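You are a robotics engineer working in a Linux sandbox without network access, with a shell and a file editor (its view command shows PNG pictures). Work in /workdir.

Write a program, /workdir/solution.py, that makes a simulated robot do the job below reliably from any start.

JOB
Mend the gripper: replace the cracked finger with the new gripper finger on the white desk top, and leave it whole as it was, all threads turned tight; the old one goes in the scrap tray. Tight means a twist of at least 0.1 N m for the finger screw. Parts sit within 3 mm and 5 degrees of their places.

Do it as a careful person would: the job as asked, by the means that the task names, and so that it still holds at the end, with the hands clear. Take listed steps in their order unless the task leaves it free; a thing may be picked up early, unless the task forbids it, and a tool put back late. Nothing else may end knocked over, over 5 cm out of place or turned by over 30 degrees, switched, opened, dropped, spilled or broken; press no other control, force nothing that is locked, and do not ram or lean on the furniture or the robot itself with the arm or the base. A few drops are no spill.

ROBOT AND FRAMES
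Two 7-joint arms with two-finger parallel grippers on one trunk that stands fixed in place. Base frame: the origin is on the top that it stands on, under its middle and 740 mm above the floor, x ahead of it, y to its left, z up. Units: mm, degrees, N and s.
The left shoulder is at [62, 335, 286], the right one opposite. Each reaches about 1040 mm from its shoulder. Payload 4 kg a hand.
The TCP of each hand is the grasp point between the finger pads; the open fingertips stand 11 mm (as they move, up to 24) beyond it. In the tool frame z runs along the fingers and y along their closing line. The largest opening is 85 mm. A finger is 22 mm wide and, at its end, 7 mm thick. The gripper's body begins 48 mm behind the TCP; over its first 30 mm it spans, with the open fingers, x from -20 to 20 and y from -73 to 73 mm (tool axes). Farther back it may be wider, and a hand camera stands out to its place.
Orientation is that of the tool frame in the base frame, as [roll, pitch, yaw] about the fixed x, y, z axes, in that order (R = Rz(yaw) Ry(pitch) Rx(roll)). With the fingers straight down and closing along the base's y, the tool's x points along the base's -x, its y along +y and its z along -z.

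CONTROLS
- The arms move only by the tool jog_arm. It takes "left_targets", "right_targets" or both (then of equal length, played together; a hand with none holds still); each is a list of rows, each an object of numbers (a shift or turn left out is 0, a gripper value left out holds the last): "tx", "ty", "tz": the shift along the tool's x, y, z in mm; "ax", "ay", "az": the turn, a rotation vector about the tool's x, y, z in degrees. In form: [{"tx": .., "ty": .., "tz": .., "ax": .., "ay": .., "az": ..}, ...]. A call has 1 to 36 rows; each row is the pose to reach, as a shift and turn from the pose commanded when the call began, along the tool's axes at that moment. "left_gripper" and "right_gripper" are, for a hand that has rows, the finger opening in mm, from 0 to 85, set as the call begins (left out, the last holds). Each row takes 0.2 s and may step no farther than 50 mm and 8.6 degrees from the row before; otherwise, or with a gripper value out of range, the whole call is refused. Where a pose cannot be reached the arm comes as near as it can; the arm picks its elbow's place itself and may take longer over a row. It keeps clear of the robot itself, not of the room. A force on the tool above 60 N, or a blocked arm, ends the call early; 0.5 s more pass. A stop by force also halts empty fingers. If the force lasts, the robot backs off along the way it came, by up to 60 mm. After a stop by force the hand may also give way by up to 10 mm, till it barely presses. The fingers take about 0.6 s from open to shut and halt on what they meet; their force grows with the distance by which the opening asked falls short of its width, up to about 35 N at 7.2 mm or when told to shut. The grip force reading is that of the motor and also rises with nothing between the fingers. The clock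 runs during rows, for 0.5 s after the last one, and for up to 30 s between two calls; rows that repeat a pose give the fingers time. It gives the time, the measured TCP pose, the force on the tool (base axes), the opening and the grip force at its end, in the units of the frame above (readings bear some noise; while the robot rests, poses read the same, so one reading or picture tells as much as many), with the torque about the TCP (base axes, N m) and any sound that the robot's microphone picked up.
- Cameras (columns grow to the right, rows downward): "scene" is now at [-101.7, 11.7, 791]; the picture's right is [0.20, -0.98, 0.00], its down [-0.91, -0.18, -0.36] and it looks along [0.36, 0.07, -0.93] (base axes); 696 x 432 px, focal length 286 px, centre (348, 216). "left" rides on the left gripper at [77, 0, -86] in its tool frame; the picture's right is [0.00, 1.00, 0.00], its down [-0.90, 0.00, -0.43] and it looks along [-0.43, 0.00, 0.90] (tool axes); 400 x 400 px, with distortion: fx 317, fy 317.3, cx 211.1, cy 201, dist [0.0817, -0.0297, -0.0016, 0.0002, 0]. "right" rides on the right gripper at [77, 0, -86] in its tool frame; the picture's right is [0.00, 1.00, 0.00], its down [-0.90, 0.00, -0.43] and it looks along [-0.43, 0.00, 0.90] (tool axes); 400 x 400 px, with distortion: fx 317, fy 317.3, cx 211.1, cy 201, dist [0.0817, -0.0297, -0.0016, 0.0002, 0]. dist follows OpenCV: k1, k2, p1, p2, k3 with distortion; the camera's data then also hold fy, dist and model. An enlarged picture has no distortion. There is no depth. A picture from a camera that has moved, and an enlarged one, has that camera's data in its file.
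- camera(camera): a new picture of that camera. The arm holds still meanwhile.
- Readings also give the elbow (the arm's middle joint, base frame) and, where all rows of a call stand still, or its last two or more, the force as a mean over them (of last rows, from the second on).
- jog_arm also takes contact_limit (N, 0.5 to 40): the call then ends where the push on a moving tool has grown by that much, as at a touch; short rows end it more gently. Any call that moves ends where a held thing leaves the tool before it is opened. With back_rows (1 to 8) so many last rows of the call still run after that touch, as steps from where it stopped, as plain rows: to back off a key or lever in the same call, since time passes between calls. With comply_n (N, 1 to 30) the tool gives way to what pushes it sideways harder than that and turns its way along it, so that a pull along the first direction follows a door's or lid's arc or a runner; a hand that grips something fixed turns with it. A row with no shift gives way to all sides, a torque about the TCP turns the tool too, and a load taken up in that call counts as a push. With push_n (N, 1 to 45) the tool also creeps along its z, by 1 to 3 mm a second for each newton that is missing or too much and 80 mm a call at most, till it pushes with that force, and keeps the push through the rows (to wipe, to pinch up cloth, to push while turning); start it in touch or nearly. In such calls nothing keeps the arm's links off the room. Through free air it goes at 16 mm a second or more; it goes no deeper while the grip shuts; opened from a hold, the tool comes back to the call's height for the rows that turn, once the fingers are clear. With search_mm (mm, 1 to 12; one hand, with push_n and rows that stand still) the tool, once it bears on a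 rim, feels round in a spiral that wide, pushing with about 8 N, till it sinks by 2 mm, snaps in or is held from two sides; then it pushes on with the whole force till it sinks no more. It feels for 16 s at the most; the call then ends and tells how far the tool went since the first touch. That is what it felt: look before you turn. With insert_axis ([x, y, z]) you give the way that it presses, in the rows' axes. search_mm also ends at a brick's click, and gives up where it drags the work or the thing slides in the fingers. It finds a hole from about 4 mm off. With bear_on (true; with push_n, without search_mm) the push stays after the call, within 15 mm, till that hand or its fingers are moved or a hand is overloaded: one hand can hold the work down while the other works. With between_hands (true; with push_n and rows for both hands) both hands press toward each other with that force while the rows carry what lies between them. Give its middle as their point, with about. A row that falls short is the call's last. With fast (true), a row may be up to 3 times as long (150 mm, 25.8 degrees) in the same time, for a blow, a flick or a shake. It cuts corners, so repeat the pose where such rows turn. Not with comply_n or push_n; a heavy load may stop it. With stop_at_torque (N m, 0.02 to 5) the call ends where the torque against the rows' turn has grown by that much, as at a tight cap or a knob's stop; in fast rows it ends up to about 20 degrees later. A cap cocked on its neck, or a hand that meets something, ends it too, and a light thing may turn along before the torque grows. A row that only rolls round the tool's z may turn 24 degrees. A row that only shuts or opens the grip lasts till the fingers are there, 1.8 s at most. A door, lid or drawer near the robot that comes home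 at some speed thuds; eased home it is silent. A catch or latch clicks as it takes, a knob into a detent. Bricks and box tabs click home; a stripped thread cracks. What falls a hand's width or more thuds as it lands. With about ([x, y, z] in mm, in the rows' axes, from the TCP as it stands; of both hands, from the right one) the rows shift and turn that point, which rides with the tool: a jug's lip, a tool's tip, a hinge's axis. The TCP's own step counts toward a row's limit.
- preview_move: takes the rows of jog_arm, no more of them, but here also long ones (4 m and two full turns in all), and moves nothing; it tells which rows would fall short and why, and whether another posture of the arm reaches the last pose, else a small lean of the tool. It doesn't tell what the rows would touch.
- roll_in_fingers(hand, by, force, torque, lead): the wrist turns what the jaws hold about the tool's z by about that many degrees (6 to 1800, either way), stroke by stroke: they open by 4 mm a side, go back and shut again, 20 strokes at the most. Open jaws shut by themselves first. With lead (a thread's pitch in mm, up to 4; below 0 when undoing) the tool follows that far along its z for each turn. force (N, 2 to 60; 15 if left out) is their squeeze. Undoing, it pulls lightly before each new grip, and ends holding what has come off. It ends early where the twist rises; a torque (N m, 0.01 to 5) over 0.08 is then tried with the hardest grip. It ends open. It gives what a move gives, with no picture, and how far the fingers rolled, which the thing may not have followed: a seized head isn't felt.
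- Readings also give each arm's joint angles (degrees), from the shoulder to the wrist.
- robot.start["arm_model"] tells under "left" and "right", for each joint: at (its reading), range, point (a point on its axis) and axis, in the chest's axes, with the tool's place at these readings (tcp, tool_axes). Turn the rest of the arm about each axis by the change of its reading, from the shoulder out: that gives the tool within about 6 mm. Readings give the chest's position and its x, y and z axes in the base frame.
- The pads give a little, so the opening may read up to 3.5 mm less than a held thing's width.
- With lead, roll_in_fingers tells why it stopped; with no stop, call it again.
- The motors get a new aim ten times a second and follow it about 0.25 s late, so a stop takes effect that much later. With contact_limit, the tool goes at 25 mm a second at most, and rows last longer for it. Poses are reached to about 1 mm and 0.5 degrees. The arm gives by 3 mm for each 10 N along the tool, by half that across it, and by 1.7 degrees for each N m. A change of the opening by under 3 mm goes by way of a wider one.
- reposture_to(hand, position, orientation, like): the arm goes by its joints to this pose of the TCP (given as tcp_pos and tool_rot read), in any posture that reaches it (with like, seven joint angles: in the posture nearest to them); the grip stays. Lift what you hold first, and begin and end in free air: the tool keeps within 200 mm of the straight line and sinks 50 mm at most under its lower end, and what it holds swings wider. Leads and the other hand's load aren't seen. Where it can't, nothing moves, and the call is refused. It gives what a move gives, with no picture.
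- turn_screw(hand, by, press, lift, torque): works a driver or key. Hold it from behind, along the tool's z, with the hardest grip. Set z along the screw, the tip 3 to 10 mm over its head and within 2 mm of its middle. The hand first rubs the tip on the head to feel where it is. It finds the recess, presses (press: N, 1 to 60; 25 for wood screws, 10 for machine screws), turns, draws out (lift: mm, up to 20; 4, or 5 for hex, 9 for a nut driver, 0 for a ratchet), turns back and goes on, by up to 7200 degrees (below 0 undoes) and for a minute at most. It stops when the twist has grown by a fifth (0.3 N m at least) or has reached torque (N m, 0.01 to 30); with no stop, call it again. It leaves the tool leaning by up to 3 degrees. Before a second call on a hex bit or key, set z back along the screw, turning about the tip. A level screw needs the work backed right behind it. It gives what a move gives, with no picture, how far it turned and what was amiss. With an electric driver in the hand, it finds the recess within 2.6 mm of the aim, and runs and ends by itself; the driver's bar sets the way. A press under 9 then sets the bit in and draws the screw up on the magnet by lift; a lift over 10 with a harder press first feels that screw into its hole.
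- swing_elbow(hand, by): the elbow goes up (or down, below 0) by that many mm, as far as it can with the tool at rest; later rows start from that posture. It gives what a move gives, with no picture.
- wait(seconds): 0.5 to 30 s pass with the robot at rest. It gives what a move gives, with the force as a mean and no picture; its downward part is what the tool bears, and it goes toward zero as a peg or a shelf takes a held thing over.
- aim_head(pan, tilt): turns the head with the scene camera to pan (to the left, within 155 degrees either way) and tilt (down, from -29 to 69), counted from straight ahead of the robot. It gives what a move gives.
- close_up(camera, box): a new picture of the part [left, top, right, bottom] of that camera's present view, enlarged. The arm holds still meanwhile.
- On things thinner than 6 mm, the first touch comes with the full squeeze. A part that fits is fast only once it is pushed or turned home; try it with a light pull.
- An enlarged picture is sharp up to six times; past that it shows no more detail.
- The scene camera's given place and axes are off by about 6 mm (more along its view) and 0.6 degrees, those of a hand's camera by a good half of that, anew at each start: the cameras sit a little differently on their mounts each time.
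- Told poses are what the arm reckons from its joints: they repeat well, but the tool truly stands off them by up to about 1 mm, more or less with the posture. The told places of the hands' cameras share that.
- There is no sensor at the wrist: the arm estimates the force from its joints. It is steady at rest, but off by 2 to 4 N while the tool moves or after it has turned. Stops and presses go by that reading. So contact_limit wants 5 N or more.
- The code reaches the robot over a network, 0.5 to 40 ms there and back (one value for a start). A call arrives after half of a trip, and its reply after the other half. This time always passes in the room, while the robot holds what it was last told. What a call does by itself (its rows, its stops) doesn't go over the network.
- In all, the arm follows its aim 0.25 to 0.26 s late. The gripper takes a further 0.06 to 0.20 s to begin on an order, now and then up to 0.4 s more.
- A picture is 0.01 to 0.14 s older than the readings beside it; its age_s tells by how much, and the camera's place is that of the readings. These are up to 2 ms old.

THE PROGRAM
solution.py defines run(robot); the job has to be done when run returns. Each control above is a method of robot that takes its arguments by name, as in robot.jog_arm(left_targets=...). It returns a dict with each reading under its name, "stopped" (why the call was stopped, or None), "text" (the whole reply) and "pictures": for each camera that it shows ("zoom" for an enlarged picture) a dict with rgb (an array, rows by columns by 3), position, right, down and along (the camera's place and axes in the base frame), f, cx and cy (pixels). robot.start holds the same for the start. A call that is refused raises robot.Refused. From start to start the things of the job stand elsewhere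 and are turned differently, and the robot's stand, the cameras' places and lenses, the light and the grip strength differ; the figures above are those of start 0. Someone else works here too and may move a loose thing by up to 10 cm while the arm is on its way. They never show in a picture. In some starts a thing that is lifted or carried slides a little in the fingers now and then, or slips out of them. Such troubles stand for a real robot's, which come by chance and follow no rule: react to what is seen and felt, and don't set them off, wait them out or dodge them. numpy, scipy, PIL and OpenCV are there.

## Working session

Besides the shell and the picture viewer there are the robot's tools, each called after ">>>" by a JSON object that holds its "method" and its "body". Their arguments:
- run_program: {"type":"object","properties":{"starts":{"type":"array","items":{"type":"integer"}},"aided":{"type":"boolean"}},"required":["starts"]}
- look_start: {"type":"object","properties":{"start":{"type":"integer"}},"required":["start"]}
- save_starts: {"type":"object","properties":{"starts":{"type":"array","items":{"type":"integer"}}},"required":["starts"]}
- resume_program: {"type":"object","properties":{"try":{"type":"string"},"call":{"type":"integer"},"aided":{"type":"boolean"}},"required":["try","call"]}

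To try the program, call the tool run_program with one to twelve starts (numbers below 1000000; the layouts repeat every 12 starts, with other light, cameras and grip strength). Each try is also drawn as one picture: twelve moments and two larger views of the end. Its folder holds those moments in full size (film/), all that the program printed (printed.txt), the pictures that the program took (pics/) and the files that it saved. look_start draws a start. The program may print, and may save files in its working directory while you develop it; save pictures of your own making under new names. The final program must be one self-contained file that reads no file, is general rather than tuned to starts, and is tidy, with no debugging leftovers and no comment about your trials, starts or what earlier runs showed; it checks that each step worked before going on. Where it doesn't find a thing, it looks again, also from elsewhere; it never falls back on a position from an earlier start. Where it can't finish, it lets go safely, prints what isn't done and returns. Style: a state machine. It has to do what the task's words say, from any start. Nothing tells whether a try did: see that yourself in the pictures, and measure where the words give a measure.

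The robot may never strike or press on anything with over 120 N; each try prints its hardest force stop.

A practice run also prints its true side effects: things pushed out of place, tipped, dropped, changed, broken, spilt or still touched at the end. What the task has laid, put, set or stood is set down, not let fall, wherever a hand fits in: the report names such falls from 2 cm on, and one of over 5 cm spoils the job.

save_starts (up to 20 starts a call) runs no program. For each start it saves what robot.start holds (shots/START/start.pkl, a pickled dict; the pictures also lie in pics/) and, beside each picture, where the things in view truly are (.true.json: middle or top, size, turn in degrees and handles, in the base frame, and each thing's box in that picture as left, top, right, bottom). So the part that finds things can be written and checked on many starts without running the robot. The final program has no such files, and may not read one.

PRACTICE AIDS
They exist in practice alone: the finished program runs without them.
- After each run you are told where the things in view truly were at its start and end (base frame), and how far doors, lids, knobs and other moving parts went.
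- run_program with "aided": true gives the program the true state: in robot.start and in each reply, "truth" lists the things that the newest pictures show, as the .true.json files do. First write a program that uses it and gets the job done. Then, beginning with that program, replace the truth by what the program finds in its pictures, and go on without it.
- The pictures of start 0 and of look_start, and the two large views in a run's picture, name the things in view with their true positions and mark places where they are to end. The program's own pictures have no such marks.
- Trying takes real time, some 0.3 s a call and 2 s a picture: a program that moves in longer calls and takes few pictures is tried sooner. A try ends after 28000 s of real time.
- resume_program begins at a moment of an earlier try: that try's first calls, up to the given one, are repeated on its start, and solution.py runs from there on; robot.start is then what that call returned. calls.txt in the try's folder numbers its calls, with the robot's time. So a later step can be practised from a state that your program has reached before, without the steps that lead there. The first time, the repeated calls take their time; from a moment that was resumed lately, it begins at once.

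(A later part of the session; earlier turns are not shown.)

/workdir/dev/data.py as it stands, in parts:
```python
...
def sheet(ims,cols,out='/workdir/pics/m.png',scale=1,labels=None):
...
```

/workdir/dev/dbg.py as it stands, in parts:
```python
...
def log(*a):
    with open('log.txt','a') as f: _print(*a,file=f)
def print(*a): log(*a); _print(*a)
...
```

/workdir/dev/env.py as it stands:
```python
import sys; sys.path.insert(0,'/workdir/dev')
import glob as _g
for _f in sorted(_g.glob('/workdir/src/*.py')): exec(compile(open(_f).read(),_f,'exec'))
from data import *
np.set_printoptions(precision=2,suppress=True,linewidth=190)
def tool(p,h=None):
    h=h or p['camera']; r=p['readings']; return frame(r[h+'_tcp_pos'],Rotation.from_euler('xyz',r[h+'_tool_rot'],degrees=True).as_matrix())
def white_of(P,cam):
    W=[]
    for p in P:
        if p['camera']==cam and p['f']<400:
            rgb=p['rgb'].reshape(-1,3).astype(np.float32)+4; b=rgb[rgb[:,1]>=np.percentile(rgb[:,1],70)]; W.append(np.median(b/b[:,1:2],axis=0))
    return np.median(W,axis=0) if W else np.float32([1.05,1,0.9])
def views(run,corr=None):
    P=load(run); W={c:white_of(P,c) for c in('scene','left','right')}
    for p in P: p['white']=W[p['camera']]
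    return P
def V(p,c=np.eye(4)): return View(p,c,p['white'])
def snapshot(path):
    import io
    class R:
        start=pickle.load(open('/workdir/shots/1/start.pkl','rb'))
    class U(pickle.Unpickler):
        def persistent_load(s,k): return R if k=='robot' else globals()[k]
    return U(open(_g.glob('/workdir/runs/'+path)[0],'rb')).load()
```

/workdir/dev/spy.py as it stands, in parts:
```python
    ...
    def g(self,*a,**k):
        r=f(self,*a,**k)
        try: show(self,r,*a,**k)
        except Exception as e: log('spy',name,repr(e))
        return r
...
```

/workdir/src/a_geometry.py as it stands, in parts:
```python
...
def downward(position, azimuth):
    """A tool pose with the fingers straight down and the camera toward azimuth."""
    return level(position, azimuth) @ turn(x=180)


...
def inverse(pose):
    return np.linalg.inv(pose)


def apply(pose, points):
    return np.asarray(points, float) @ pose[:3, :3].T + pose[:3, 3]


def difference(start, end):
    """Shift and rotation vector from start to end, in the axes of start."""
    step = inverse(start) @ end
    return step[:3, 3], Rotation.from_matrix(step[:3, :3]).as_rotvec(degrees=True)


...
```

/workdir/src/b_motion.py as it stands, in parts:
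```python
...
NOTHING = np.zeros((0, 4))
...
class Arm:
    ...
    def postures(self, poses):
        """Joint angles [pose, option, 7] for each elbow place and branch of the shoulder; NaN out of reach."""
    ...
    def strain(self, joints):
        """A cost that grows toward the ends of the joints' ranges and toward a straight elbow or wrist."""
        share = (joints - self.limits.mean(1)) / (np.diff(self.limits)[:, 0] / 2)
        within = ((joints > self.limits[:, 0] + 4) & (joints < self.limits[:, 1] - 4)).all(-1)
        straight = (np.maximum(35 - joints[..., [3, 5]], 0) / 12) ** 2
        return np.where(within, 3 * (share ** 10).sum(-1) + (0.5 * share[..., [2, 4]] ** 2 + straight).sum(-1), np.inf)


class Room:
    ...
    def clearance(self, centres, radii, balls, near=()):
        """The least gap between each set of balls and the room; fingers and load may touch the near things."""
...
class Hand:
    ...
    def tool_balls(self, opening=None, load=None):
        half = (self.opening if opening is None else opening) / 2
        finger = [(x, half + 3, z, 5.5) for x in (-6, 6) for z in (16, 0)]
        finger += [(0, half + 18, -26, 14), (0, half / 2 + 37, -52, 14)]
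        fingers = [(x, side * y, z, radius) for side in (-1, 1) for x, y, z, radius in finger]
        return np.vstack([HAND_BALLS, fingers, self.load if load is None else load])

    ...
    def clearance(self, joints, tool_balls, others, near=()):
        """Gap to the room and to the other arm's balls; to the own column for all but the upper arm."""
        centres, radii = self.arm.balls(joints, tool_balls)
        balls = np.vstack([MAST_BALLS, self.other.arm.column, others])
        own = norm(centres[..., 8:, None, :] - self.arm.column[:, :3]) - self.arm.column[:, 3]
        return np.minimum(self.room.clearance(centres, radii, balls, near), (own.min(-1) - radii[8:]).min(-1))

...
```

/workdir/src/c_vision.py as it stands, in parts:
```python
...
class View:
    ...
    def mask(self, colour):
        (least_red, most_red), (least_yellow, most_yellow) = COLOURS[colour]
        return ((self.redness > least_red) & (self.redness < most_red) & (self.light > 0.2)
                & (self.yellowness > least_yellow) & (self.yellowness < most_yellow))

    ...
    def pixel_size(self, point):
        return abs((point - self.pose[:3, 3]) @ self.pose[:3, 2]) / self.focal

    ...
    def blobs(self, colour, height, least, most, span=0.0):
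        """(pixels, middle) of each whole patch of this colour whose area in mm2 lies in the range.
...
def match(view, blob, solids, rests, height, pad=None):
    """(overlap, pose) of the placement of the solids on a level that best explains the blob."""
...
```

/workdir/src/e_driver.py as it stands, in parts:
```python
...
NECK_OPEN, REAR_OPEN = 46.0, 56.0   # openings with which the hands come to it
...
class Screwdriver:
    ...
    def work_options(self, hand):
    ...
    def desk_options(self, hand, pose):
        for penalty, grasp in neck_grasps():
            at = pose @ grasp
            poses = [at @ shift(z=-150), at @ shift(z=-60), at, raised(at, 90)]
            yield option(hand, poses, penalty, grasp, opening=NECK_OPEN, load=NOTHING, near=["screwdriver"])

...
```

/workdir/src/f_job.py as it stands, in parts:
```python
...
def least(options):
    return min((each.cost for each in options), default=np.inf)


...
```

```bash
cd /workdir; cat > /tmp/a.py <<'E'
exec(open('/workdir/dev/env.py').read())
P=views('045_start48')
S=[p for p in P if p['n'] in (225,235,266)]
ims=[]
for p in S:
    v=V(p); ims+= [p['rgb'], (v.mask('red')*255).astype(np.uint8)]
    print(p['n'],p['rgb'].shape,[ (len(b[0])*v.pixel_size(b[1])**2) for b in v.blobs('red',15,100,1e6)])
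sheet(ims,2,scale=0.5)
E
python3 /tmp/a.py
```

```text
225 (400, 400, 3) []
235 (400, 400, 3) []
266 (400, 400, 3) [np.float64(15923.150018242439)]
```

View /workdir/pics/m.png

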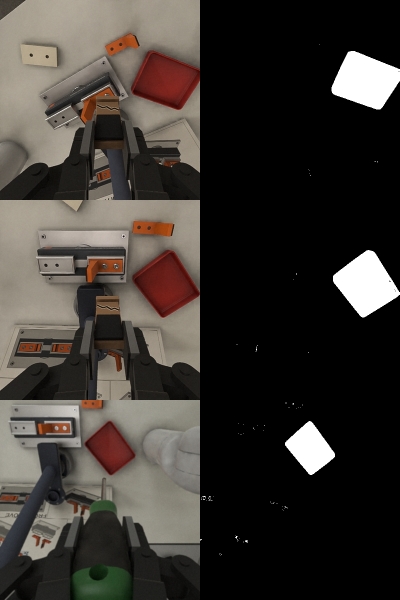

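```bash
cd /workdir; for r in 49 53; do echo "#### $r"; grep -v "^==.*\(recover\)" runs/045_start$r/printed.txt | cut -c1-150 | head -70; done
```

```text
#### 49
== rise call 0 t 0 cpu 0
== survey call 5 t 20 cpu 0
== calibrate call 13 t 21 cpu 3
CAL right [190.4 -70.3  74. ] yaw -90.2 tilt 0 [-4.04  0.44 -3.99  0.16 -0.1   0.15]
CAL left [190.6 -69.8  74. ] yaw -90.4 tilt 0 [-2.69 -1.12 -3.26  0.06  0.22  0.25]
== pick_driver call 40 t 83 cpu 6
== pass_driver call 50 t 103 cpu 8
== undo_screws call 59 t 121 cpu 8
TIP [  2.18  -2.07 156.07] azimuth -90.37275361852699
AIM 0 [0.67 0.13 0.  ]
AIM 1 [ 0.24 -0.07  0.  ]
undo_screws: the screwdriver does not find the recess
== undo_screws call 166 t 339 cpu 9
TIP [ -4.77   0.14 156.13] azimuth -90.37275361852699
AIM 1 [ 0.21 -0.37  0.  ]
== take_old_finger call 236 t 483 cpu 10
take_old_finger: the screwdriver has slipped out of the fingers
== find_lost call 238 t 490 cpu 11
== take_old_finger call 270 t 541 cpu 13
== scrap_old_finger call 281 t 560 cpu 14
short -0.5000000000000002
== take_new_finger call 290 t 573 cpu 15
== fit_new_finger call 301 t 590 cpu 16
short -0.19999999999998863
== align_new_finger call 308 t 600 cpu 17
holes [[-0.18  0.4   0.  ]
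 [-0.31  0.42  0.  ]] [0.61 0.59]
== take_screw call 311 t 608 cpu 17
heads [[ 1.73 -0.68  8.  ]
 [ 1.24 -0.96  8.  ]] [0.56 0.44]
== set_screw call 323 t 628 cpu 18
try 0 0 0.20000000000000284
in -0.7000000000000042
== take_screw call 332 t 640 cpu 18
heads [[ 2.49  1.6   8.  ]
 [ 0.35 -0.09  8.  ]] [0.14 0.4 ]
== set_screw call 343 t 652 cpu 19
try 0 0 -0.5
in -1.5000000000000022
== pick_driver call 353 t 664 cpu 19
pick_driver: no arm can reach to the screwdriver
== pick_driver call 353 t 664 cpu 20
pick_driver: no arm can reach to the screwdriver
== pick_driver call 353 t 664 cpu 20
pick_driver: no arm can reach to the screwdriver
== pick_driver call 353 t 664 cpu 21
pick_driver: no arm can reach to the screwdriver
== pick_driver call 353 t 664 cpu 21
pick_driver: no arm can reach to the screwdriver
== pick_driver call 353 t 664 cpu 22
pick_driver: no arm can reach to the screwdriver
== pick_driver call 353 t 664 cpu 23
pick_driver: no arm can reach to the screwdriver
== give_up call 353 t 664 cpu 23
Not done: tighten both screws; check the work; put the screwdriver back.
end call 355 t 677.4
#### 53
== rise call 0 t 0 cpu 1
== survey call 5 t 20 cpu 1
== calibrate call 13 t 21 cpu 3
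CAL right [190.6 -69.1  74. ] yaw -90.3 tilt 0 [ 1.08 -1.53  4.43  0.09 -0.09 -0.04]
CAL left [190.3 -69.9  74. ] yaw -90.2 tilt 0 [-1.28 -0.18 -7.1  -0.12 -0.03  0.03]
== pick_driver call 39 t 83 cpu 6
== pass_driver call 49 t 107 cpu 8
== undo_screws call 59 t 135 cpu 8
TIP [  1.12   0.24 155.7 ] azimuth -10.34926050752344
AIM 0 [-0.31 -0.    0.  ]
AIM 1 [ 0.14 -0.29  0.  ]
undo_screws: the screwdriver does not find the recess
== undo_screws call 220 t 473 cpu 10
TIP [  8.69   0.38 155.36] azimuth -10.34926050752344
AIM 1 [-0.22  0.04  0.  ]
== take_old_finger call 256 t 533 cpu 10
== scrap_old_finger call 268 t 552 cpu 11
short 0.21111260566398382
== take_new_finger call 276 t 562 cpu 12
== fit_new_finger call 285 t 571 cpu 12
short 2.2933982822017924
== align_new_finger call 292 t 582 cpu 13
holes [[3.7  0.15 0.  ]
 [3.81 0.14 0.  ]] [0.54 0.5 ]
holes [[0.27 0.   0.  ]
 [0.42 0.06 0.  ]] [0.63 0.56]
== take_screw call 305 t 595 cpu 13
heads [[4.22 0.89 8.  ]
 [4.2  0.62 8.  ]] [0.69 0.49]
== set_screw call 317 t 610 cpu 14
try 0 0 0.17785127858870356
in -1.2221487214112878
== take_screw call 326 t 621 cpu 14
heads [[ 5.84 -0.01  8.  ]
 [ 2.74  0.78  8.  ]] [0.11 0.46]
== set_screw call 339 t 640 cpu 15
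try 0 0 0.10665435050607641
in -0.6933456494939227
== tighten_screws call 348 t 651 cpu 15
TIP [ 14.49   0.03 155.13] azimuth -30.34926050752344
AIM 1 [ 0.04 -0.13  0.  ]
AIM 0 [ 0.06 -0.18  0.  ]
tighten_screws: the screwdriver does not find the recess
== tighten_screws call 430 t 813 cpu 16
TIP [ 19.47  -0.27 155.28] azimuth -30.34926050752344
AIM 0 [-0.49 -0.13  0.  ]
tighten_screws: the screwdriver does not find the recess
== tighten_screws call 463 t 868 cpu 17
TIP [ 24.27   0.64 156.08] azimuth 49.65073949247656
AIM 0 [0.08 0.17 0.  ]
AIM 1 [-0.02  0.34  0.  ]
== pass_driver_back call 544 t 1008 cpu 17
pass_driver_back: the screwdriver has slipped out of the fingers
== find_lost call 546 t 1012 cpu 18
== retrieve_driver call 551 t 1012 cpu 18
== lay_driver call 560 t 1027 cpu 19
== inspect call 568 t 1046 cpu 20
== leave call 574 t 1053 cpu 21
The gripper is mended.
end call 574 t 1052.9
```

```bash
cd /workdir; python3 - <<'E'
import re
for r in (49,53):
    print('####',r)
    last=None; out=[]
    L=open(f'runs/045_start{r}/log.txt').read().split('\n')
    n=0
    for l in L:
        m=re.match(r'\s+(\d+) (\w+) t ([\d.]+) (\w) .* op ([\d.]+) ([\d.]+)',l)
        if m: n=int(m[1]); t=m[3]; op=m[5]
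        if l.startswith('IN '):
            v=re.findall(r'-?[\d.]+',l); out.append(f'{n}:({float(v[0]):.1f},{float(v[1]):.1f},{float(v[2]):.1f})o{op}')
        elif l.startswith(('TIP','AIM','undo_','tighten_')): out.append('\n'+l[:60]+'\n')
    print(' '.join(out))
E
```

```text
#### 49

TIP [  2.18  -2.07 156.07] azimuth -90.37275361852699
 
AIM 0 [0.67 0.13 0.  ]
 77:(-0.1,-1.4,1.7)o28.8 80:(0.2,-1.1,1.0)o28.8 83:(-0.1,-1.3,2.2)o28.8 86:(-0.4,-2.3,2.4)o28.8 89:(-0.5,-1.7,2.2)o28.8 92:(-0.6,-1.8,1.9)o28.8 95:(-0.5,-1.4,3.2)o28.8 98:(-0.3,-1.9,2.5)o28.8 101:(-0.7,-1.9,3.6)o28.8 104:(-0.6,-1.5,3.0)o28.8 107:(-0.8,-1.8,4.1)o28.8 110:(-1.1,-2.2,3.6)o28.8 113:(-1.1,-2.6,3.8)o28.8 116:(-1.0,-1.9,4.0)o28.8 119:(-0.9,-2.0,4.3)o28.8 122:(-0.6,-1.5,5.4)o28.8 125:(-0.6,-1.8,4.8)o28.8 128:(-0.5,-1.9,4.9)o28.8 131:(-0.3,-1.6,5.1)o28.8 134:(-0.8,-1.1,6.5)o28.8 141:(-0.0,0.0,6.5)o29.7 144:(-0.5,-0.2,6.5)o29.7 147:(-0.3,-0.1,6.5)o29.7 
AIM 1 [ 0.24 -0.07  0.  ]
 154:(0.1,-0.2,1.9)o29.7 157:(0.0,-0.2,1.2)o29.7 160:(0.2,-0.6,2.3)o29.2 
undo_screws: the screwdriver does not find the recess
 
TIP [ -4.77   0.14 156.13] azimuth -90.37275361852699
 
AIM 1 [ 0.21 -0.37  0.  ]
 183:(-1.2,-0.9,2.3)o29.2 186:(-0.7,-0.4,1.8)o29.2 189:(-0.5,-0.1,2.6)o29.2 192:(-0.3,-0.0,2.9)o29.2 195:(-0.3,0.0,3.4)o29.2 198:(-0.4,-0.0,3.5)o29.2 201:(-0.7,-0.3,2.9)o29.2 204:(-0.7,-0.5,4.3)o29.2 207:(-1.0,-0.7,3.5)o29.2 210:(-1.4,-1.0,4.6)o29.2 213:(-1.2,-0.8,4.7)o29.2 216:(-1.1,-0.9,4.9)o29.2 219:(-0.8,-0.9,5.2)o29.2 222:(-0.9,-0.8,5.9)o29.2 225:(-0.8,-0.5,5.7)o29.2 228:(-0.7,-0.5,5.9)o29.2 231:(-1.0,-0.4,5.3)o29.2 234:(-1.1,0.0,5.2)o29.2
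#### 53

TIP [  1.12   0.24 155.7 ] azimuth -10.34926050752344
 
AIM 0 [-0.31 -0.    0.  ]
 77:(0.0,1.0,2.0)o32.0 80:(0.9,1.5,0.8)o31.7 89:(-0.7,0.4,1.8)o31.1 92:(-0.6,0.7,1.1)o31.1 95:(-0.7,0.2,1.5)o31.1 98:(-0.6,0.3,1.9)o31.1 101:(-0.7,-0.1,2.2)o31.1 104:(-0.6,0.0,2.4)o31.1 107:(-0.4,-0.1,2.5)o31.1 110:(-0.4,-0.2,2.9)o31.1 113:(-0.7,-0.1,3.0)o31.1 116:(-0.9,0.6,3.3)o31.1 119:(-0.3,0.2,3.5)o31.1 122:(-0.4,0.2,3.8)o31.1 125:(-0.3,-0.1,4.1)o31.1 128:(-0.5,0.1,4.5)o31.1 131:(-0.4,-0.1,4.7)o31.1 134:(-0.2,0.1,4.8)o31.1 143:(-1.0,1.1,5.1)o31.1 146:(-0.5,0.8,5.3)o31.1 149:(-0.6,0.8,6.2)o31.1 152:(-0.7,0.6,5.3)o31.1 161:(-1.6,1.6,5.4)o29.5 
AIM 1 [ 0.14 -0.29  0.  ]
 168:(-0.1,0.5,1.9)o29.5 171:(-0.2,0.2,0.9)o29.5 174:(0.2,0.2,1.3)o29.5 177:(0.3,-0.1,1.2)o29.5 180:(0.4,-0.3,1.7)o29.5 183:(0.3,-0.3,1.8)o29.5 186:(0.3,-0.3,2.0)o29.5 189:(0.2,-0.5,2.3)o29.5 192:(-0.0,0.0,2.7)o29.5 195:(0.1,-0.4,2.9)o29.5 198:(0.1,-0.5,3.1)o29.5 201:(0.4,-0.7,3.3)o29.5 204:(0.5,-0.4,3.6)o29.5 207:(0.6,-0.7,3.8)o29.5 210:(0.5,-0.9,4.0)o29.5 213:(0.6,-0.8,5.7)o29.2 216:(1.5,-1.4,5.9)o29.2 
undo_screws: the screwdriver does not find the recess
 
TIP [  8.69   0.38 155.36] azimuth -10.34926050752344
 
AIM 1 [-0.22  0.04  0.  ]
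 235:(-0.5,-0.8,5.0)o29.2 238:(0.3,-1.0,6.2)o29.2 241:(-0.1,-0.8,6.4)o29.2 244:(0.1,-0.4,5.4)o29.2 251:(-0.7,1.2,5.7)o29.2 254:(-0.3,0.5,5.7)o29.2 
TIP [ 14.49   0.03 155.13] azimuth -30.34926050752344
 
AIM 1 [ 0.04 -0.13  0.  ]
 365:(0.5,0.8,6.8)o29.2 368:(0.5,1.0,6.5)o29.2 371:(0.3,0.8,6.5)o29.2 374:(-0.1,1.1,5.9)o29.2 377:(0.5,1.0,5.9)o29.2 386:(0.2,1.0,5.5)o29.2 389:(0.3,1.1,5.1)o29.2 392:(0.3,1.1,5.1)o29.2 395:(0.4,1.0,4.8)o29.2 398:(0.3,1.1,4.7)o29.2 401:(0.6,1.0,4.4)o29.2 404:(0.8,1.3,4.3)o29.2 
AIM 0 [ 0.06 -0.18  0.  ]
 411:(0.7,1.1,6.5)o29.2 414:(1.0,1.1,6.2)o29.2 417:(1.1,1.0,6.0)o29.2 420:(1.1,0.9,5.9)o29.2 423:(1.2,0.9,5.5)o29.2 426:(1.1,1.1,5.1)o29.2 
tighten_screws: the screwdriver does not find the recess
 
TIP [ 19.47  -0.27 155.28] azimuth -30.34926050752344
 
AIM 0 [-0.49 -0.13  0.  ]
 445:(1.1,0.3,5.0)o29.2 448:(1.3,1.1,4.6)o29.2 451:(0.9,0.7,4.3)o29.2 454:(0.9,0.9,4.1)o28.8 457:(0.8,0.7,3.8)o28.8 
tighten_screws: the screwdriver does not find the recess
 
TIP [ 24.27   0.64 156.08] azimuth 49.65073949247656
 
AIM 0 [0.08 0.17 0.  ]
 484:(-0.8,1.5,2.5)o28.8 487:(-0.8,1.5,2.1)o28.8 490:(-0.9,2.1,1.8)o28.8 493:(-0.9,1.8,2.2)o28.8 496:(-1.0,2.1,2.4)o28.8 
AIM 1 [-0.02  0.34  0.  ]
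 503:(-1.4,2.0,2.2)o28.8 506:(-1.4,2.2,1.9)o28.8 509:(-1.8,2.5,1.4)o28.4 512:(-1.8,3.4,2.2)o28.4 515:(-1.8,4.1,1.9)o28.4 518:(-1.7,4.5,1.2)o28.4 523:(-0.5,4.8,0.9)o27.5 526:(-0.6,5.8,0.8)o27.5 531:(-0.8,6.7,0.3)o27.2 542:(-1.6,4.9,-0.7)o27.2
```

```bash
cd /workdir; cat > /tmp/a.py <<'E'
exec(open('/workdir/dev/env.py').read())
P=views('045_start53')
for p in P:
    if p['n']>55 and p['tag'] in('undo_screws','tighten_screws','find_lost'):
        t=[x for x in (p['truth'] or []) if 'driver' in x['name']]
        if t and p['camera']!='scene':
            T=tool(p); d=t[0]
            print(p['n'],p['tag'],p['camera'],{k:v for k,v in d.items() if k not in('name','box')}, apply(inverse(T),d.get('middle',d.get('top'))))
        else: print(p['n'],p['tag'],p['camera'],[x['name'] for x in p['truth'] or []])
E
python3 /tmp/a.py | cut -c1-330
```

```text
Traceback (most recent call last):
  File "/tmp/a.py", line 8, in <module>
    print(p['n'],p['tag'],p['camera'],{k:v for k,v in d.items() if k not in('name','box')}, apply(inverse(T),d.get('middle',d.get('top'))))
                                                                                            ~~~~~^^^^^^^^^^^^^^^^^^^^^^^^^^^^^^^^^^^^^^^^^
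  File "/workdir/src/a_geometry.py", line 66, in apply
    return np.asarray(points, float) @ pose[:3, :3].T + pose[:3, 3]
           ~~~~~~~~~~~~~~~~~~~~~~~~~~^~~~~~~~~~~~~~~~
ValueError: matmul: Input operand 0 does not have enough dimensions (has 0, gufunc core with signature (n?,k),(k,m?)->(n?,m?) requires 1)
```

```bash
cd /workdir; cat > /tmp/a.py <<'E'
exec(open('/workdir/dev/env.py').read())
P=views('045_start53')
for p in P:
    if p['n']>55 and p['tag'] in('undo_screws','tighten_screws','find_lost'):
        t=[x for x in (p['truth'] or []) if 'driver' in x['name']]
        print(p['n'],p['tag'],p['camera'],t[:1]); break
E
python3 /tmp/a.py | cut -c1-900; tail -5 runs/045_start53/calls.txt; ls runs/045_start53/film
```

```text
65 undo_screws right [{'name': 'cross screwdriver', 'centre': [142.0, -78.0, 266.0], 'size': [204.0, 34.0, 31.0], 'yaw': 174.0, 'tilt': 86, 'foot_top_z': [163.0, 369.0], 'handles': [[146.0, -78.0, 323.0]]}]
570 1053.0 s close_up
571 1053.0 s close_up
572 1053.1 s close_up
573 1053.1 s close_up
574 1053.2 s close_up
00_0s.png
01_52s.png
02_83s.png
03_137s.png
04_195s.png
05_246s.png
06_342s.png
07_427s.png
08_591s.png
09_816s.png
10_907s.png
11_1053s.png
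```

```bash
cd /workdir; cat > /tmp/a.py <<'E'
exec(open('/workdir/dev/env.py').read())
import sys
for run in sys.argv[1:]:
  print(run)
  P=views(run)
  for p in P:
    if p['tag'] in('undo_screws','tighten_screws'):
        t=[x for x in (p['truth'] or []) if 'driver' in x['name']]
        if t and p['camera']!='scene':
            T=tool(p); d=t[0]
            print(p['n'],p['tag'][:4],p['camera'][0],'centre',apply(inverse(T),d['centre']).round(1),'handle',apply(inverse(T),d['handles'][0]).round(1),'tilt',d['tilt'],'op',p['readings'][p['camera']+'_opening'])
E
python3 /tmp/a.py 045_start53 045_start49 045_start48| cut -c1-200
```

```text
045_start53
65 undo r centre [-3.1  0.8 53.5] handle [ 0.7 -0.  -3.5] tilt 86 op 32.8
67 undo r centre [-3.5  0.4 53.9] handle [ 1.4  0.4 -3.1] tilt 86 op 32.8
75 undo r centre [-3.1 -0.1 52.9] handle [ 0.5 -0.2 -3.1] tilt 86 op 32.0
166 undo r centre [ 2.7 -3.1 53.4] handle [ 3.8 -0.5 -3.6] tilt 87 op 29.5
223 undo r centre [ 7.5 -4.3 52.5] handle [ 6.1  0.  -3.5] tilt 87 op 29.2
225 undo r centre [ 7.4 -2.8 52.8] handle [ 5.8  0.5 -3.2] tilt 87 op 29.2
233 undo r centre [ 7.2 -3.8 53.6] handle [ 5.8 -0.3 -3.4] tilt 87 op 29.2
353 tigh r centre [11.1 -3.5 53.4] handle [ 7.9 -0.  -2.5] tilt 87 op 29.2
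355 tigh r centre [10.9 -3.3 52.9] handle [ 7.7  0.2 -3. ] tilt 87 op 29.2
363 tigh r centre [11.3 -4.  53.2] handle [ 8.3 -0.7 -2.7] tilt 88 op 29.2
409 tigh r centre [12.1 -3.4 53.1] handle [ 8.8 -0.1 -2.9] tilt 88 op 29.2
433 tigh r centre [14.2 -3.3 53.4] handle [10.9  0.1 -3.5] tilt 87 op 29.2
435 tigh r centre [14.  -3.  52.5] handle [10.8  0.4 -3.4] tilt 88 op 29.2
443 tigh r centre [13.6 -3.9 52.8] handle [ 9.8 -0.1 -3.2] tilt 88 op 29.2
466 tigh r centre [16.5 -3.7 52.6] handle [12.   0.1 -3.2] tilt 88 op 28.8
468 tigh r centre [20.3 -3.2 53.7] handle [13.5  0.2 -2.8] tilt 88 op 28.8
476 tigh r centre [20.  -3.8 53.2] handle [13.6  0.3 -2.5] tilt 88 op 28.8
501 tigh r centre [17.2 -3.7 53.3] handle [13.9 -0.  -2.9] tilt 89 op 28.8
045_start49
63 undo l centre [-0.1  3.3 53.9] handle [-0.8  0.1 -2.1] tilt 88 op 29.7
65 undo l centre [ 0.8  4.3 54.1] handle [-1.2  1.3 -1.9] tilt 87 op 29.7
67 undo l centre [ 0.3  3.9 53.9] handle [-1.7  0.9 -2.1] tilt 87 op 29.7
75 undo l centre [-1.   4.8 54.2] handle [-1.6  0.6 -2.9] tilt 86 op 28.8
152 undo l centre [-3.5  4.  53.9] handle [-4.1  0.9 -2.1] tilt 87 op 29.7
169 undo l centre [-7.2  4.  53.5] handle [-5.8  0.6 -2.5] tilt 86 op 29.2
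171 undo l centre [-6.5  4.  53.5] handle [-5.2  0.8 -2.5] tilt 86 op 29.2
173 undo l centre [-6.6  3.9 53.3] handle [-6.3  0.5 -2.7] tilt 86 op 29.2
181 undo l centre [-8.2  4.7 53.3] handle [-6.5  0.6 -2.7] tilt 87 op 29.2
045_start48
62 undo r centre [-4.3  1.2 55.2] handle [ 0.7  0.9 -1.8] tilt 86 op 33.2
64 undo r centre [-3.   1.5 54.7] handle [ 1.   0.3 -1.3] tilt 86 op 33.2
66 undo r centre [-4.2  1.1 55. ] handle [-0.2  1.  -2. ] tilt 86 op 33.2
74 undo r centre [-3.8  1.7 55. ] handle [ 0.6  0.6 -1. ] tilt 87 op 33.2
144 undo r centre [-4.   1.6 54.7] handle [ 0.5  0.5 -1.3] tilt 87 op 32.8
```

```bash
cd /workdir; awk '/== calibrate/{f=1} /== pick_driver/{f=0} f' runs/045_start50/log.txt | cut -c1-230 | head -70; grep -A14 "== lay_driver" runs/045_start54/log.txt | cut -c1-260 | head -30
```

```text
== calibrate call 14 t 18 cpu 4
  15 repos t 24.6 r [185.5, -280.1, 244.1] [179.8, 0.0, 7.9] F [4.2, 2.8, -1.7] op 85.1 0.0 q [20, -22, -1, 135, 0, 67, -13] like [22, -21, 0, 135, 0, 67, -14]  
  16 close_up right t None
  17 repos t 26.1 r [187.3, -277.5, 203.6] [-179.8, 0.2, 9.2] F [2.3, 3.0, -0.9] op 85.1 0.0 q [20, -17, -1, 141, 0, 56, -12] like [22, -18, 0, 141, 0, 57, -14]  
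  18 close_up right t None
  19 repos t 29.6 r [187.3, -276.6, 250.2] [-179.8, 0.0, -40.9] F [1.8, 3.2, -0.9] op 85.1 0.0 q [20, -22, -1, 134, -1, 68, -62] like [22, -22, 0, 134, 0, 68, -64]  
  20 close_up right t None
  21 repos t 31.6 r [277.6, -284.4, 346.4] [-179.8, 0.0, -66.6] F [2.0, 2.9, -1.2] op 85.1 0.1 q [11, -12, 0, 110, 0, 82, -78] like [12, -12, 0, 110, 0, 83, -78]  
  22 repos t 34.0 r [187.0, -276.7, 203.8] [179.9, -0.2, -90.7] F [0.9, 2.6, -0.8] op 85.1 0.0 q [20, -17, -2, 141, 0, 56, -112] like [22, -18, 0, 141, 0, 57, -114]  
  23 close_up right t None
  24 repos t 36.1 r [187.1, -277.0, 250.3] [-179.9, 0.3, -125.8] F [-0.6, 3.7, -1.0] op 85.1 0.1 q [0, -22, -13, 133, -5, 68, -136] like [2, -23, -12, 134, -5, 69, -138]  
  25 close_up right t None
  26 repos t 44.1 r [338.2, -289.0, 489.2] [-179.4, -0.6, 13.0] F [2.9, 3.3, -1.0] op 85.1 0.0 q [9, -3, 2, 76, -1, 107, 5] like [8, -3, 0, 76, 0, 107, 5]  
  27 repos t 50.6 r [186.8, -276.9, 203.7] [-179.9, 0.1, 154.3] F [1.1, 2.3, 0.8] op 85.1 0.1 q [45, -18, 16, 141, 6, 57, 121] like [46, -19, 16, 141, 6, 57, 119]  
  28 close_up right t None
CAL right [ 190.1 -270.1   74. ] yaw -89.9 tilt 0 [ 1.01 -1.1  -1.87  0.42  0.23  0.05]
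  29 repos t 57.6 r [155.1, -494.3, 429.8] [-180.0, -0.1, -59.7] F [1.4, 2.3, -2.5] op 85.1 0.2 q [-59, -17, 1, 98, 0, 99, 0] like [-60, -17, 0, 97, 0, 99, 0]  
  30 repos t 62.8 l [189.7, -279.4, 243.8] [-179.9, -0.1, 10.1] F [0.2, -7.1, -6.1] op 85.1 0.0 q [78, 47, 1, 46, 0, 87, -88] like [78, 47, 0, 46, 0, 87, -88]  
  31 close_up left t None
  32 repos t 64.0 l [190.2, -278.4, 203.6] [-179.9, -0.1, 9.7] F [-0.8, -4.4, -5.5] op 85.1 0.0 q [78, 48, 0, 52, 0, 80, -87] like [78, 48, 0, 52, 0, 80, -88]  
  33 close_up left t None
  34 repos t 67.4 l [190.0, -279.0, 250.5] [180.0, -0.2, -40.2] F [-0.2, -5.3, -6.1] op 85.1 0.0 q [77, 47, -1, 45, 1, 88, -38] like [78, 47, 0, 45, 0, 88, -38]  
  35 close_up left t None
  36 repos t 69.7 l [218.7, -195.0, 332.0] [-179.9, -0.3, -65.1] F [-0.1, -5.1, -5.9] op 85.1 0.1 q [72, 34, -1, 56, 1, 91, -8] like [73, 34, 0, 55, 0, 91, -8]  
  37 repos t 71.4 l [189.3, -278.6, 172.9] [179.9, -0.1, -90.5] F [-0.1, -4.7, -4.5] op 85.1 0.1 q [77, 49, -1, 56, 1, 75, 12] like [78, 49, 0, 55, 0, 76, 12]  
  38 close_up left t None
  39 repos t 75.6 l [237.2, -136.1, 433.7] [-179.6, 0.0, -147.6] F [0.7, -2.4, -1.8] op 85.1 0.1 q [68, 28, -3, 47, 2, 105, 78] like [69, 28, 0, 47, 0, 106, 79]  
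   REFUSED reposture_to reposture_to was refused: it found no way there; nothing moved
  40 repos t 78.8 l [190.0, -279.0, 253.2] [-179.9, 0.1, 155.2] F [-0.2, 1.2, 1.8] op 85.1 0.0 q [78, 47, 2, 45, -1, 88, 128] like [78, 47, 0, 44, 0, 89, 127]  
   REFUSED reposture_to reposture_to was refused: it found no way there; nothing moved
  41 repos t 80.3 l [218.4, -193.6, 294.6] [-179.9, 0.1, 155.2] F [0.3, 2.2, 0.6] op 85.1 0.1 q [73, 34, 0, 62, 0, 84, 132] like [73, 34, 0, 62, 0, 84, 132]  
   REFUSED reposture_to reposture_to was refused: it found no way there; nothing moved
  42 repos t 82.1 l [237.2, -136.4, 434.7] [-179.9, 0.1, 155.2] F [0.1, 1.4, 1.0] op 85.1 0.0 q [68, 28, -1, 46, 1, 106, 135] like [69, 28, 0, 46, 0, 106, 136]  
   REFUSED reposture_to reposture_to was refused: it found no way there; nothing moved
  43 repos t 85.8 l [218.7, -193.4, 293.5] [-179.9, -0.3, -147.7] F [0.4, -1.9, -0.9] op 85.1 0.1 q [73, 34, 0, 62, 0, 84, 75] like [73, 34, 0, 62, 0, 84, 75]  
   REFUSED reposture_to reposture_to was refused: it found no way there; nothing moved
  44 repos t 89.2 l [237.3, -135.8, 432.9] [179.9, -0.2, -90.6] F [-0.3, -3.3, -4.0] op 85.1 0.0 q [69, 28, 1, 47, -1, 105, 22] like [69, 28, 0, 47, 0, 105, 21]  
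   REFUSED reposture_to reposture_to was refused: it found no way there; nothing moved
  45 repos t 91.0 l [217.9, -193.0, 292.7] [179.9, -0.2, -90.7] F [-0.5, -4.1, -4.1] op 85.1 0.1 q [73, 34, -1, 62, 0, 84, 18] like [73, 34, 0, 62, 0, 84, 17]  
   REFUSED reposture_to reposture_to was refused: it found no way there; nothing moved
  46 repos t 94.6 l [377.2, 290.9, 430.0] [179.9, -0.2, -7.2] F [-0.8, -7.0, -6.9] op 85.1 0.2 q [13, 1, 6, 83, 0, 96, 1] like [7, 1, 0, 83, 0, 96, 0]  
   REFUSED reposture_to reposture_to was refused: it found no way there; nothing moved
  47 repos t 95.3 l [377.2, 290.8, 430.0] [-180.0, -0.2, -7.3] F [0.1, -6.5, -6.5] op 85.1 0.1 q [13, 1, 6, 83, 0, 96, 1] like [7, 1, 0, 83, 0, 96, 0]  
   REFUSED reposture_to reposture_to was refused: it found no way there; nothing moved
calibrate: no clear way for the left arm
== recover call 47 t 95 cpu 6
== calibrate call 47 t 95 cpu 6
  48 repos t 100.6 l [190.1, -279.7, 244.1] [180.0, -0.2, 10.3] F [-0.6, -7.2, -4.8] op 85.1 0.0 q [78, 47, 0, 46, 0, 87, -88] like [78, 47, 0, 46, 0, 87, -88]  
  49 close_up left t None
  50 repos t 101.8 l [190.2, -278.7, 204.4] [-179.9, -0.1, 8.8] F [0.1, -5.9, -7.4] op 85.1 0.1 q [78, 48, -1, 52, 1, 80, -87] like [78, 48, 0, 52, 0, 80, -88]  
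  51 close_up left t None
  52 repos t 105.1 l [189.4, -278.8, 250.1] [-180.0, -0.1, -41.1] F [-0.6, -7.3, -5.9] op 85.1 0.0 q [78, 47, -1, 45, 1, 88, -37] like [78, 47, 0, 45, 0, 88, -38]  
  53 close_up left t None
  54 repos t 107.5 l [218.5, -195.1, 331.3] [179.8, 0.1, -65.5] F [-0.3, -4.1, -6.5] op 85.1 0.0 q [72, 34, -3, 55, 1, 91, -8] like [73, 34, 0, 55, 0, 91, -8]  
  55 repos t 109.2 l [189.5, -279.0, 174.5] [179.9, 0.1, -90.9] F [-1.4, -4.7, -4.9] op 85.1 0.0 q [77, 49, -3, 55, 2, 76, 12] like [78, 49, 0, 55, 0, 76, 12]  
  56 close_up left t None
  57 repos t 113.4 l [237.3, -136.7, 433.6] [179.9, 0.1, -147.8] F [0.6, -0.9, -1.5] op 85.1 0.2 q [68, 28, -4, 46, 2, 106, 78] like [69, 28, 0, 46, 0, 106, 79]  
   REFUSED reposture_to reposture_to was refused: it found no way there; nothing moved
  58 repos t 116.6 l [189.9, -279.1, 253.6] [179.7, 0.0, 154.9] F [-0.8, 0.9, 0.0] op 85.1 0.0 q [78, 47, 0, 44, 0, 89, 127] like [78, 47, 0, 44, 0, 89, 127]  
   REFUSED reposture_to reposture_to was refused: it found no way there; nothing moved
  59 repos t 118.0 l [218.8, -193.8, 294.5] [-179.9, 0.0, 155.3] F [-1.9, 0.9, -0.6] op 85.1 0.1 q [72, 34, -1, 62, 1, 84, 131] like [73, 34, 0, 62, 0, 84, 132]  
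   REFUSED reposture_to reposture_to was refused: it found no way there; nothing moved
  60 repos t 119.8 l [236.5, -136.3, 434.3] [-179.9, 0.0, 155.3] F [0.5, 1.1, 0.9] op 85.1 0.3 q [68, 28, -3, 46, 1, 106, 135] like [69, 28, 0, 46, 0, 106, 136]  
   REFUSED reposture_to reposture_to was refused: it found no way there; nothing moved
  61 repos t 123.6 l [218.8, -192.9, 293.6] [-179.9, 0.0, -148.1] F [-0.2, -1.7, -1.9] op 85.1 0.2 q [74, 34, 1, 62, -1, 84, 76] like [73, 34, 0, 62, 0, 84, 75]  
   REFUSED reposture_to reposture_to was refused: it found no way there; nothing moved
  62 repos t 127.0 l [237.7, -136.5, 433.8] [-179.9, 0.0, -91.0] F [-0.4, -3.4, -4.4] op 85.1 0.0 q [69, 28, 1, 46, 0, 106, 22] like [69, 28, 0, 46, 0, 106, 22]  
   REFUSED reposture_to reposture_to was refused: it found no way there; nothing moved
  63 repos t 128.8 l [218.4, -193.8, 293.6] [-179.9, 0.1, -91.1] F [-0.8, -2.7, -2.7] op 85.1 0.0 q [73, 34, -1, 62, 1, 84, 18] like [73, 34, 0, 62, 0, 84, 18]  
   REFUSED reposture_to reposture_to was refused: it found no way there; nothing moved
== lay_driver call 457 t 922 cpu 18
  458 repos t 927.2 r [154.8, -494.1, 430.1] [179.9, -0.2, -60.0] F [0.2, -2.2, 1.4] op 56.2 0.1 q [-58, -17, 1, 98, 0, 99, 0] like [-60, -17, 0, 97, 0, 99, 0]  
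   REFUSED reposture_to reposture_to was refused: it found no way there; nothing moved
   REFUSED reposture_to reposture_to was refused: it found no way there; nothing moved
   REFUSED reposture_to reposture_to was refused: it found no way there; nothing moved
   REFUSED reposture_to reposture_to was refused: it found no way there; nothing moved
   REFUSED reposture_to reposture_to was refused: it found no way there; nothing moved
   REFUSED reposture_to reposture_to was refused: it found no way there; nothing moved
   REFUSED reposture_to reposture_to was refused: it found no way there; nothing moved
   REFUSED reposture_to reposture_to was refused: it found no way there; nothing moved
   REFUSED reposture_to reposture_to was refused: it found no way there; nothing moved
  459 repos t 929.5 l [191.4, 14.2, 340.2] [152.7, 32.8, 115.2] F [-1.4, 0.0, 0.2] op 24.4 26.7 q [-15, 7, -121, 119, 51, 70, 110] like [-18, 8, -129, 120, 51, 74, 106]  
   REFUSED reposture_to reposture_to was refused: it found no way there; nothing moved
   REFUSED reposture_to reposture_to was refused: it found no way there; nothing moved
   REFUSED reposture_to reposture_to was refused: it found no way there; nothing moved
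```

```bash
cd /workdir; cat dev/p2.py; cat > /tmp/a.py <<'E'
exec(open('/workdir/dev/env.py').read())
J=snapshot('045_start49/snap_0353_pick_driver*'); b=J.bench; d=J.driver
pose=b.places['screwdriver']; print(pose, apply(pose,(90,0,0)))
for h in b.hands:
    O=list(d.desk_options(h,pose)); print(h.name,sorted(round(o.cost,1) for o in O)[:5], 'home',least(d.desk_options(h,d.home)),'work',least(d.work_options(h)))
    n=0
    for o in O:
        jo=h.arm.postures(np.array(o.poses)); st=h.arm.strain(jo).max(0)
        if np.isfinite(st).any():
            n+=1; u=np.isfinite(st); g=h.clearance(jo[:,u],h.tool_balls(NECK_OPEN,NOTHING),h.other.arm.upright,['screwdriver'])
            if n%4==0: print('  ',difference(downward((0,0,0),0),o.detail)[1].round(),st[u].min().round(1),g.min(0).max().round(),g[:,g.min(0).argmax()].round())
    print(n,len(O))
E
python3 /tmp/a.py
```

```text
exec(open('/workdir/dev/p1.py').read().split("if __name__")[0])
import sys
def why(h,b,poses,opening,load=NOTHING,ignore=()):
    joints=h.arm.postures(np.array(poses)); st=h.arm.strain(joints).max(0)+np.repeat(SWIVELS**2*2,2)
    cost,j=h.plan(poses,opening=opening,load=load,near=ignore)
    if not np.isfinite(cost): j=joints[:,np.argmin(st)]
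    tb=h.tool_balls(opening,load); c,r=h.arm.balls(j,tb)
    out=[]
    normals,offsets=b.room.free_ground()
    H=c[...,2]; outside=(c[...,:2]@normals.T-offsets).max(-1)
    G={'funnel':np.maximum(H-LOW_ROOM,0.9*(95+0.45*H-outside)),'desk':H+25,'sides':np.minimum(c[...,1]-b.room.sides[0],b.room.sides[1]-c[...,1])}
    for n,boxes in list(b.room.things.items())+[('mastb',MAST_BOXES)]:
        if n in ignore: continue
        for i,(pose,half) in enumerate(boxes): G[n+str(i)]=norm(np.maximum(np.abs(apply(inverse(pose),c))-half,0))
    for n,balls in (('mast',MAST_BALLS),('ocol',h.other.arm.column),('oup',h.other.arm.upright),('own',h.arm.column)):
        G[n]=(norm(c[...,None,:]-balls[:,:3])-balls[:,3]).min(-1)
    G['own'][...,:8]=999
    L=sorted(((g-r).min(),n,np.unravel_index((g-r).argmin(),g.shape)) for n,g in G.items())[:3]
    return 'cost %.1f strain %.1f'%(cost,h.arm.strain(j).max()),[(np.round(float(g)),n,tuple(map(int,i))) for g,n,i in L],j[-1].round()
if __name__=='__main__':
  for k in (3,5,6,7,9,2):
    J,b=bench_for(k); d=J.driver
    for h in b.hands:
        os=sorted(d.desk_options(h,b.places['screwdriver']),key=lambda o:o.cost)
        for o in os[:1]+[next(d.desk_options(h,b.places['screwdriver']))]:
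            print(k,h.name,difference(downward((0,0,0),0),o.detail)[1].round(),round(o.cost,1),*why(h,b,o.poses,46,ignore=['screwdriver']))
[[  0.81   0.58   0.04 111.45]
 [ -0.58   0.82  -0.03 456.15]
 [ -0.05   0.     1.    17.71]
 [  0.     0.     0.     1.  ]] [184.72 404.1   13.  ]
left [np.float64(3.9), np.float64(5.2), np.float64(5.8), np.float64(6.1), np.float64(6.1)] home inf work 0.04624368275113314
   [-27.  26.  -7.] 1.2 -129.0 [-129.  -76.  -90.  -42.]
   [ -0. -31.  -0.] 1.3 13.0 [67. 62. 13. 57.]
   [ 22.  42. 170.] 1.1 -87.0 [-87. -43. -13. -13.]
   [  31.  -42. -167.] 0.2 23.0 [23. 28. 31. 68.]
   [  45.  -40. -162.] 0.1 1.0 [ 1.  4. 21. 57.]
20 70
right [np.float64(1.6), np.float64(1.8), np.float64(2.5), np.float64(2.8), np.float64(4.0)] home inf work 0.7677344663182478
   [28. 15.  4.] 0.2 -87.0 [-82. -87. -82. -77.]
   [27. 26.  7.] 0.6 -58.0 [-56. -58. -45. -43.]
   [ -0. -31.  -0.] 0.0 13.0 [67. 62. 13. 57.]
   [  -5.   43. -174.] 0.0 -64.0 [-63. -64. -41. -40.]
   [-14. -22. 177.] 0.0 -5.0 [-2. -5. -2. -1.]
   [-32. -21. 173.] 0.0 19.0 [32. 24. 19. 20.]
   [-45. -40. 162.] 1.2 7.0 [29. 12.  7.  9.]
28 70
```

```bash
cd /workdir; awk '/== pass_driver_back/{f=1} f' runs/045_start54/log.txt | cut -c1-200 | uniq -c | head -48; awk '/== pick_driver/{f=1} /== undo/{f=0} f' runs/045_start54/log.txt | cut -c1-200 | uniq -c | head -12;  grep -c REFUSED runs/04*/log.txt
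```

```text
      1 == pass_driver_back call 447 t 896 cpu 18
      1 MEET 4.345986635287659 0.458909365081915 [177.08  27.17 258.5 ] [-0.46  0.78 -0.42]
      1   448 repos t 901.3 r [191.6, -157.0, 359.6] [-150.2, 20.6, 33.7] F [0.2, 0.0, -0.6] op 31.1 26.8 q [25, 1, 7, 106, -24, 99, 12] like [18, 2, 0, 106, -24, 99, 12]  
      1   449 repos t 905.8 r [205.2, -8.6, 265.2] [-117.0, -22.0, 41.7] F [-1.2, -1.8, 1.7] op 31.1 26.7 q [15, 22, -1, 131, -65, 74, 88] like [15, 22, 0, 131, -65, 74, 88]  
      1   450 jog_a t 906.9 l [377.8, 291.3, 430.1] [180.0, -0.1, -7.0] F [1.3, -0.2, -2.9] op 46.2 0.0 q [12, 1, 5, 83, 0, 96, 0]   
      1   451 repos t 911.3 l [278.2, 150.4, 414.3] [-176.5, 23.8, -115.7] F [-0.7, -0.1, 1.2] op 46.2 0.1 q [-6, 8, -77, 90, 27, 103, 47] like [-17, 6, -87, 91, 26, 103, 48]  
      1   452 repos t 914.4 l [133.3, 44.7, 310.4] [152.9, 33.0, 115.3] F [-5.8, -3.4, 8.9] op 46.2 0.1 q [10, 6, -111, 124, 48, 75, 95] like [7, 8, -120, 125, 48, 79, 91]  
      1   453 jog_a t 915.2 l [152.4, 36.9, 289.0] [152.8, 33.0, 115.5] F [-4.5, -4.5, 8.0] op 46.2 0.1 q [8, 1, -104, 127, 49, 64, 98]   
      1   454 jog_a t 918.5 l [176.4, 27.2, 258.0] [152.9, 33.0, 115.4] F [-0.1, 0.4, 2.3] op 46.2 0.0 q [-7, -9, -104, 130, 46, 47, 106]   
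      1 PRESS short 0.06
      1   455 jog_a t 920.1 l [176.6, 27.6, 258.7] [152.9, 33.0, 115.5] F [0.3, 1.2, 3.5] op 24.4 27.8 q [-6, -9, -103, 130, 46, 47, 106]   
      1   456 jog_a t 921.2 r [205.2, -8.7, 265.1] [-117.1, -22.1, 41.8] F [-0.6, -2.3, 2.6] op 56.2 0.1 q [15, 22, -1, 131, -65, 74, 88]   
      1   457 jog_a t 922.2 r [246.7, -80.1, 302.4] [-117.3, -22.2, 41.5] F [-1.4, -1.2, 0.9] op 56.2 0.1 q [5, 19, 4, 124, -53, 87, 84]   
      1 == lay_driver call 457 t 922 cpu 18
      1   458 repos t 927.2 r [154.8, -494.1, 430.1] [179.9, -0.2, -60.0] F [0.2, -2.2, 1.4] op 56.2 0.1 q [-58, -17, 1, 98, 0, 99, 0] like [-60, -17, 0, 97, 0, 99, 0]  
      9    REFUSED reposture_to reposture_to was refused: it found no way there; nothing moved
      1   459 repos t 929.5 l [191.4, 14.2, 340.2] [152.7, 32.8, 115.2] F [-1.4, 0.0, 0.2] op 24.4 26.7 q [-15, 7, -121, 119, 51, 70, 110] like [-18, 8, -129, 120, 51, 74, 106]  
      8    REFUSED reposture_to reposture_to was refused: it found no way there; nothing moved
      1   460 repos t 931.6 l [241.0, 88.9, 380.4] [153.0, 32.9, 115.4] F [0.0, 1.5, -0.7] op 24.4 26.7 q [-19, 28, -139, 121, 58, 94, 108] like [-23, 28, -146, 122, 55, 95, 107]  
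      1   461 repos t 941.0 l [215.0, -266.0, 198.0] [-180.0, 11.9, -25.7] F [6.2, 4.6, -10.0] op 24.4 26.8 q [71, 55, -2, 40, -7, 94, -46] like [71, 55, 0, 39, -9, 94, -46]  
      1   462 repos t 942.3 l [215.2, -266.2, 117.0] [-180.0, 11.9, -25.6] F [6.5, 3.3, -9.7] op 24.4 26.5 q [70, 58, -2, 48, -7, 82, -44] like [71, 58, 0, 48, -9, 82, -44]  
      1   463 jog_a t 943.4 l [215.5, -266.1, 42.9] [179.9, 11.9, -25.6] F [6.3, 3.4, -11.5] op 24.4 27.3 q [70, 63, -2, 52, -7, 73, -43]   
      1   464 jog_a t 945.6 l [215.7, -266.8, 28.1] [-180.0, 12.0, -25.6] F [0.5, 0.6, 4.3] op 24.4 26.6 q [70, 64, -2, 52, -7, 72, -43]  STOP stopped in row 7 (left hand): the force on the tool changed by as
      1 PRESS short 3.43
      1   465 jog_a t 946.5 l [215.7, -266.8, 27.9] [-180.0, 12.0, -25.6] F [0.3, 0.5, 4.0] op 46.2 0.1 q [70, 64, -2, 52, -7, 72, -43]   
      1   466 jog_a t 947.8 l [243.8, -278.4, 174.6] [179.9, 11.9, -25.6] F [-2.3, 0.1, 1.0] op 46.2 0.0 q [69, 60, -2, 32, -7, 96, -44]   
      1   467 close_up left t None
      1 CAND screwdriver [(1.0, '[ 128.5 -225.3   17.7] yaw -25.6 tilt 3'), (0.7, '[ 216.9 -263.7   18.2] yaw 157.5 tilt 3')]
      1 == inspect call 467 t 948 cpu 19
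      1   468 repos t 951.4 l [377.5, 291.7, 429.6] [179.9, -0.2, -7.1] F [-0.9, 0.0, 2.5] op 46.2 0.0 q [13, 1, 6, 83, 0, 96, 1] like [7, 1, 0, 83, 0, 96, 0]  
      1   469 repos t 952.5 r [185.2, -547.0, 429.8] [179.9, 0.0, -59.8] F [-0.1, -0.8, 0.3] op 56.2 0.0 q [-58, -8, 2, 92, 0, 97, 0] like [-60, -8, 0, 92, 0, 97, 0]  
      1   470 close_up scene t None
      1   471 close_up scene t None
      1   472 close_up scene t None
      1   473 close_up scene t None
      1   474 close_up scene t None
      1 CAND old finger [(0.95, '[256.2 100.7   4. ] yaw -62.5 tilt 0'), (0.67, '[ 657.5 -427.1    0. ] yaw -15.3 tilt 0'), (0.64, '[ 690.1 -400.5    0. ] yaw -27.1 tilt 0')]
      1 == leave call 474 t 952 cpu 20
      1 The gripper is mended.
      1 end call 474 t 952.5
      1 == pick_driver call 37 t 82 cpu 7
      1   38 repos t 84.8 r [285.4, -460.1, 430.2] [-179.8, 0.2, -29.8] F [-0.7, 4.1, -3.7] op 85.1 0.0 q [-27, -7, 3, 90, 0, 97, 0] like [-30, -7, 0, 90, 0, 97, 0]  
      1   39 repos t 89.9 l [205.2, -221.7, 363.2] [180.0, 0.0, -108.8] F [-1.1, 0.1, -4.1] op 85.1 0.2 q [76, 38, 1, 41, -1, 100, 34] like [75, 38, 0, 41, 0, 101, 34]  
      1   40 repos t 94.7 l [217.1, -261.4, 177.5] [-179.8, 0.3, -27.0] F [0.9, 2.8, -6.9] op 85.1 0.0 q [75, 48, 0, 58, 0, 75, -48] like [75, 47, 0, 58, 0, 75, -48]  
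      1   41 jog_a t 95.8 l [217.0, -261.6, 178.8] [179.7, 0.0, -27.0] F [0.9, 2.0, -7.3] op 46.2 0.1 q [75, 47, 0, 58, 0, 74, -48]   
      1   42 close_up left t None
      1 CAND screwdriver [(1.0, '[ 131.3 -226.8   17.7] yaw -25.5 tilt 3'), (0.7, '[ 221.  -267.4   18. ] yaw 156.0 tilt 3')]
      1   43 jog_a t 97.0 l [212.4, -265.7, 103.5] [179.8, 0.1, -25.5] F [0.3, 0.9, -7.0] op 46.2 0.0 q [76, 52, 1, 64, -1, 65, -50]   
      1   44 close_up left t None
      1 CAND screwdriver [(1.0, '[ 131.5 -226.3   17.7] yaw -25.5 tilt 3'), (0.7, '[ 218.8 -267.5   18.2] yaw 154.9 tilt 3')]
      1   45 jog_a t 98.5 l [212.8, -265.4, 63.5] [179.9, 0.2, -25.4] F [-0.5, 2.8, -6.2] op 46.2 0.0 q [76, 54, 0, 66, -1, 60, -50]   
      1   46 jog_a t 102.2 l [212.7, -264.9, 28.6] [179.8, 0.1, -25.4] F [-0.2, -2.0, -1.1] op 46.2 0.0 q [76, 57, 0, 67, -1, 56, -50]   
runs/040_start47/log.txt:0
runs/041_start47/log.txt:0
runs/042_start47/log.txt:1
runs/043_start49/log.txt:5
runs/043_start51/log.txt:0
runs/043_start52/log.txt:0
runs/043_start56/log.txt:0
runs/044_start52/log.txt:0
runs/045_start48/log.txt:0
runs/045_start49/log.txt:0
runs/045_start50/log.txt:27
runs/045_start53/log.txt:0
runs/045_start54/log.txt:17
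runs/045_start55/log.txt:0
runs/045_start57/log.txt:0
runs/045_start58/log.txt:0
```

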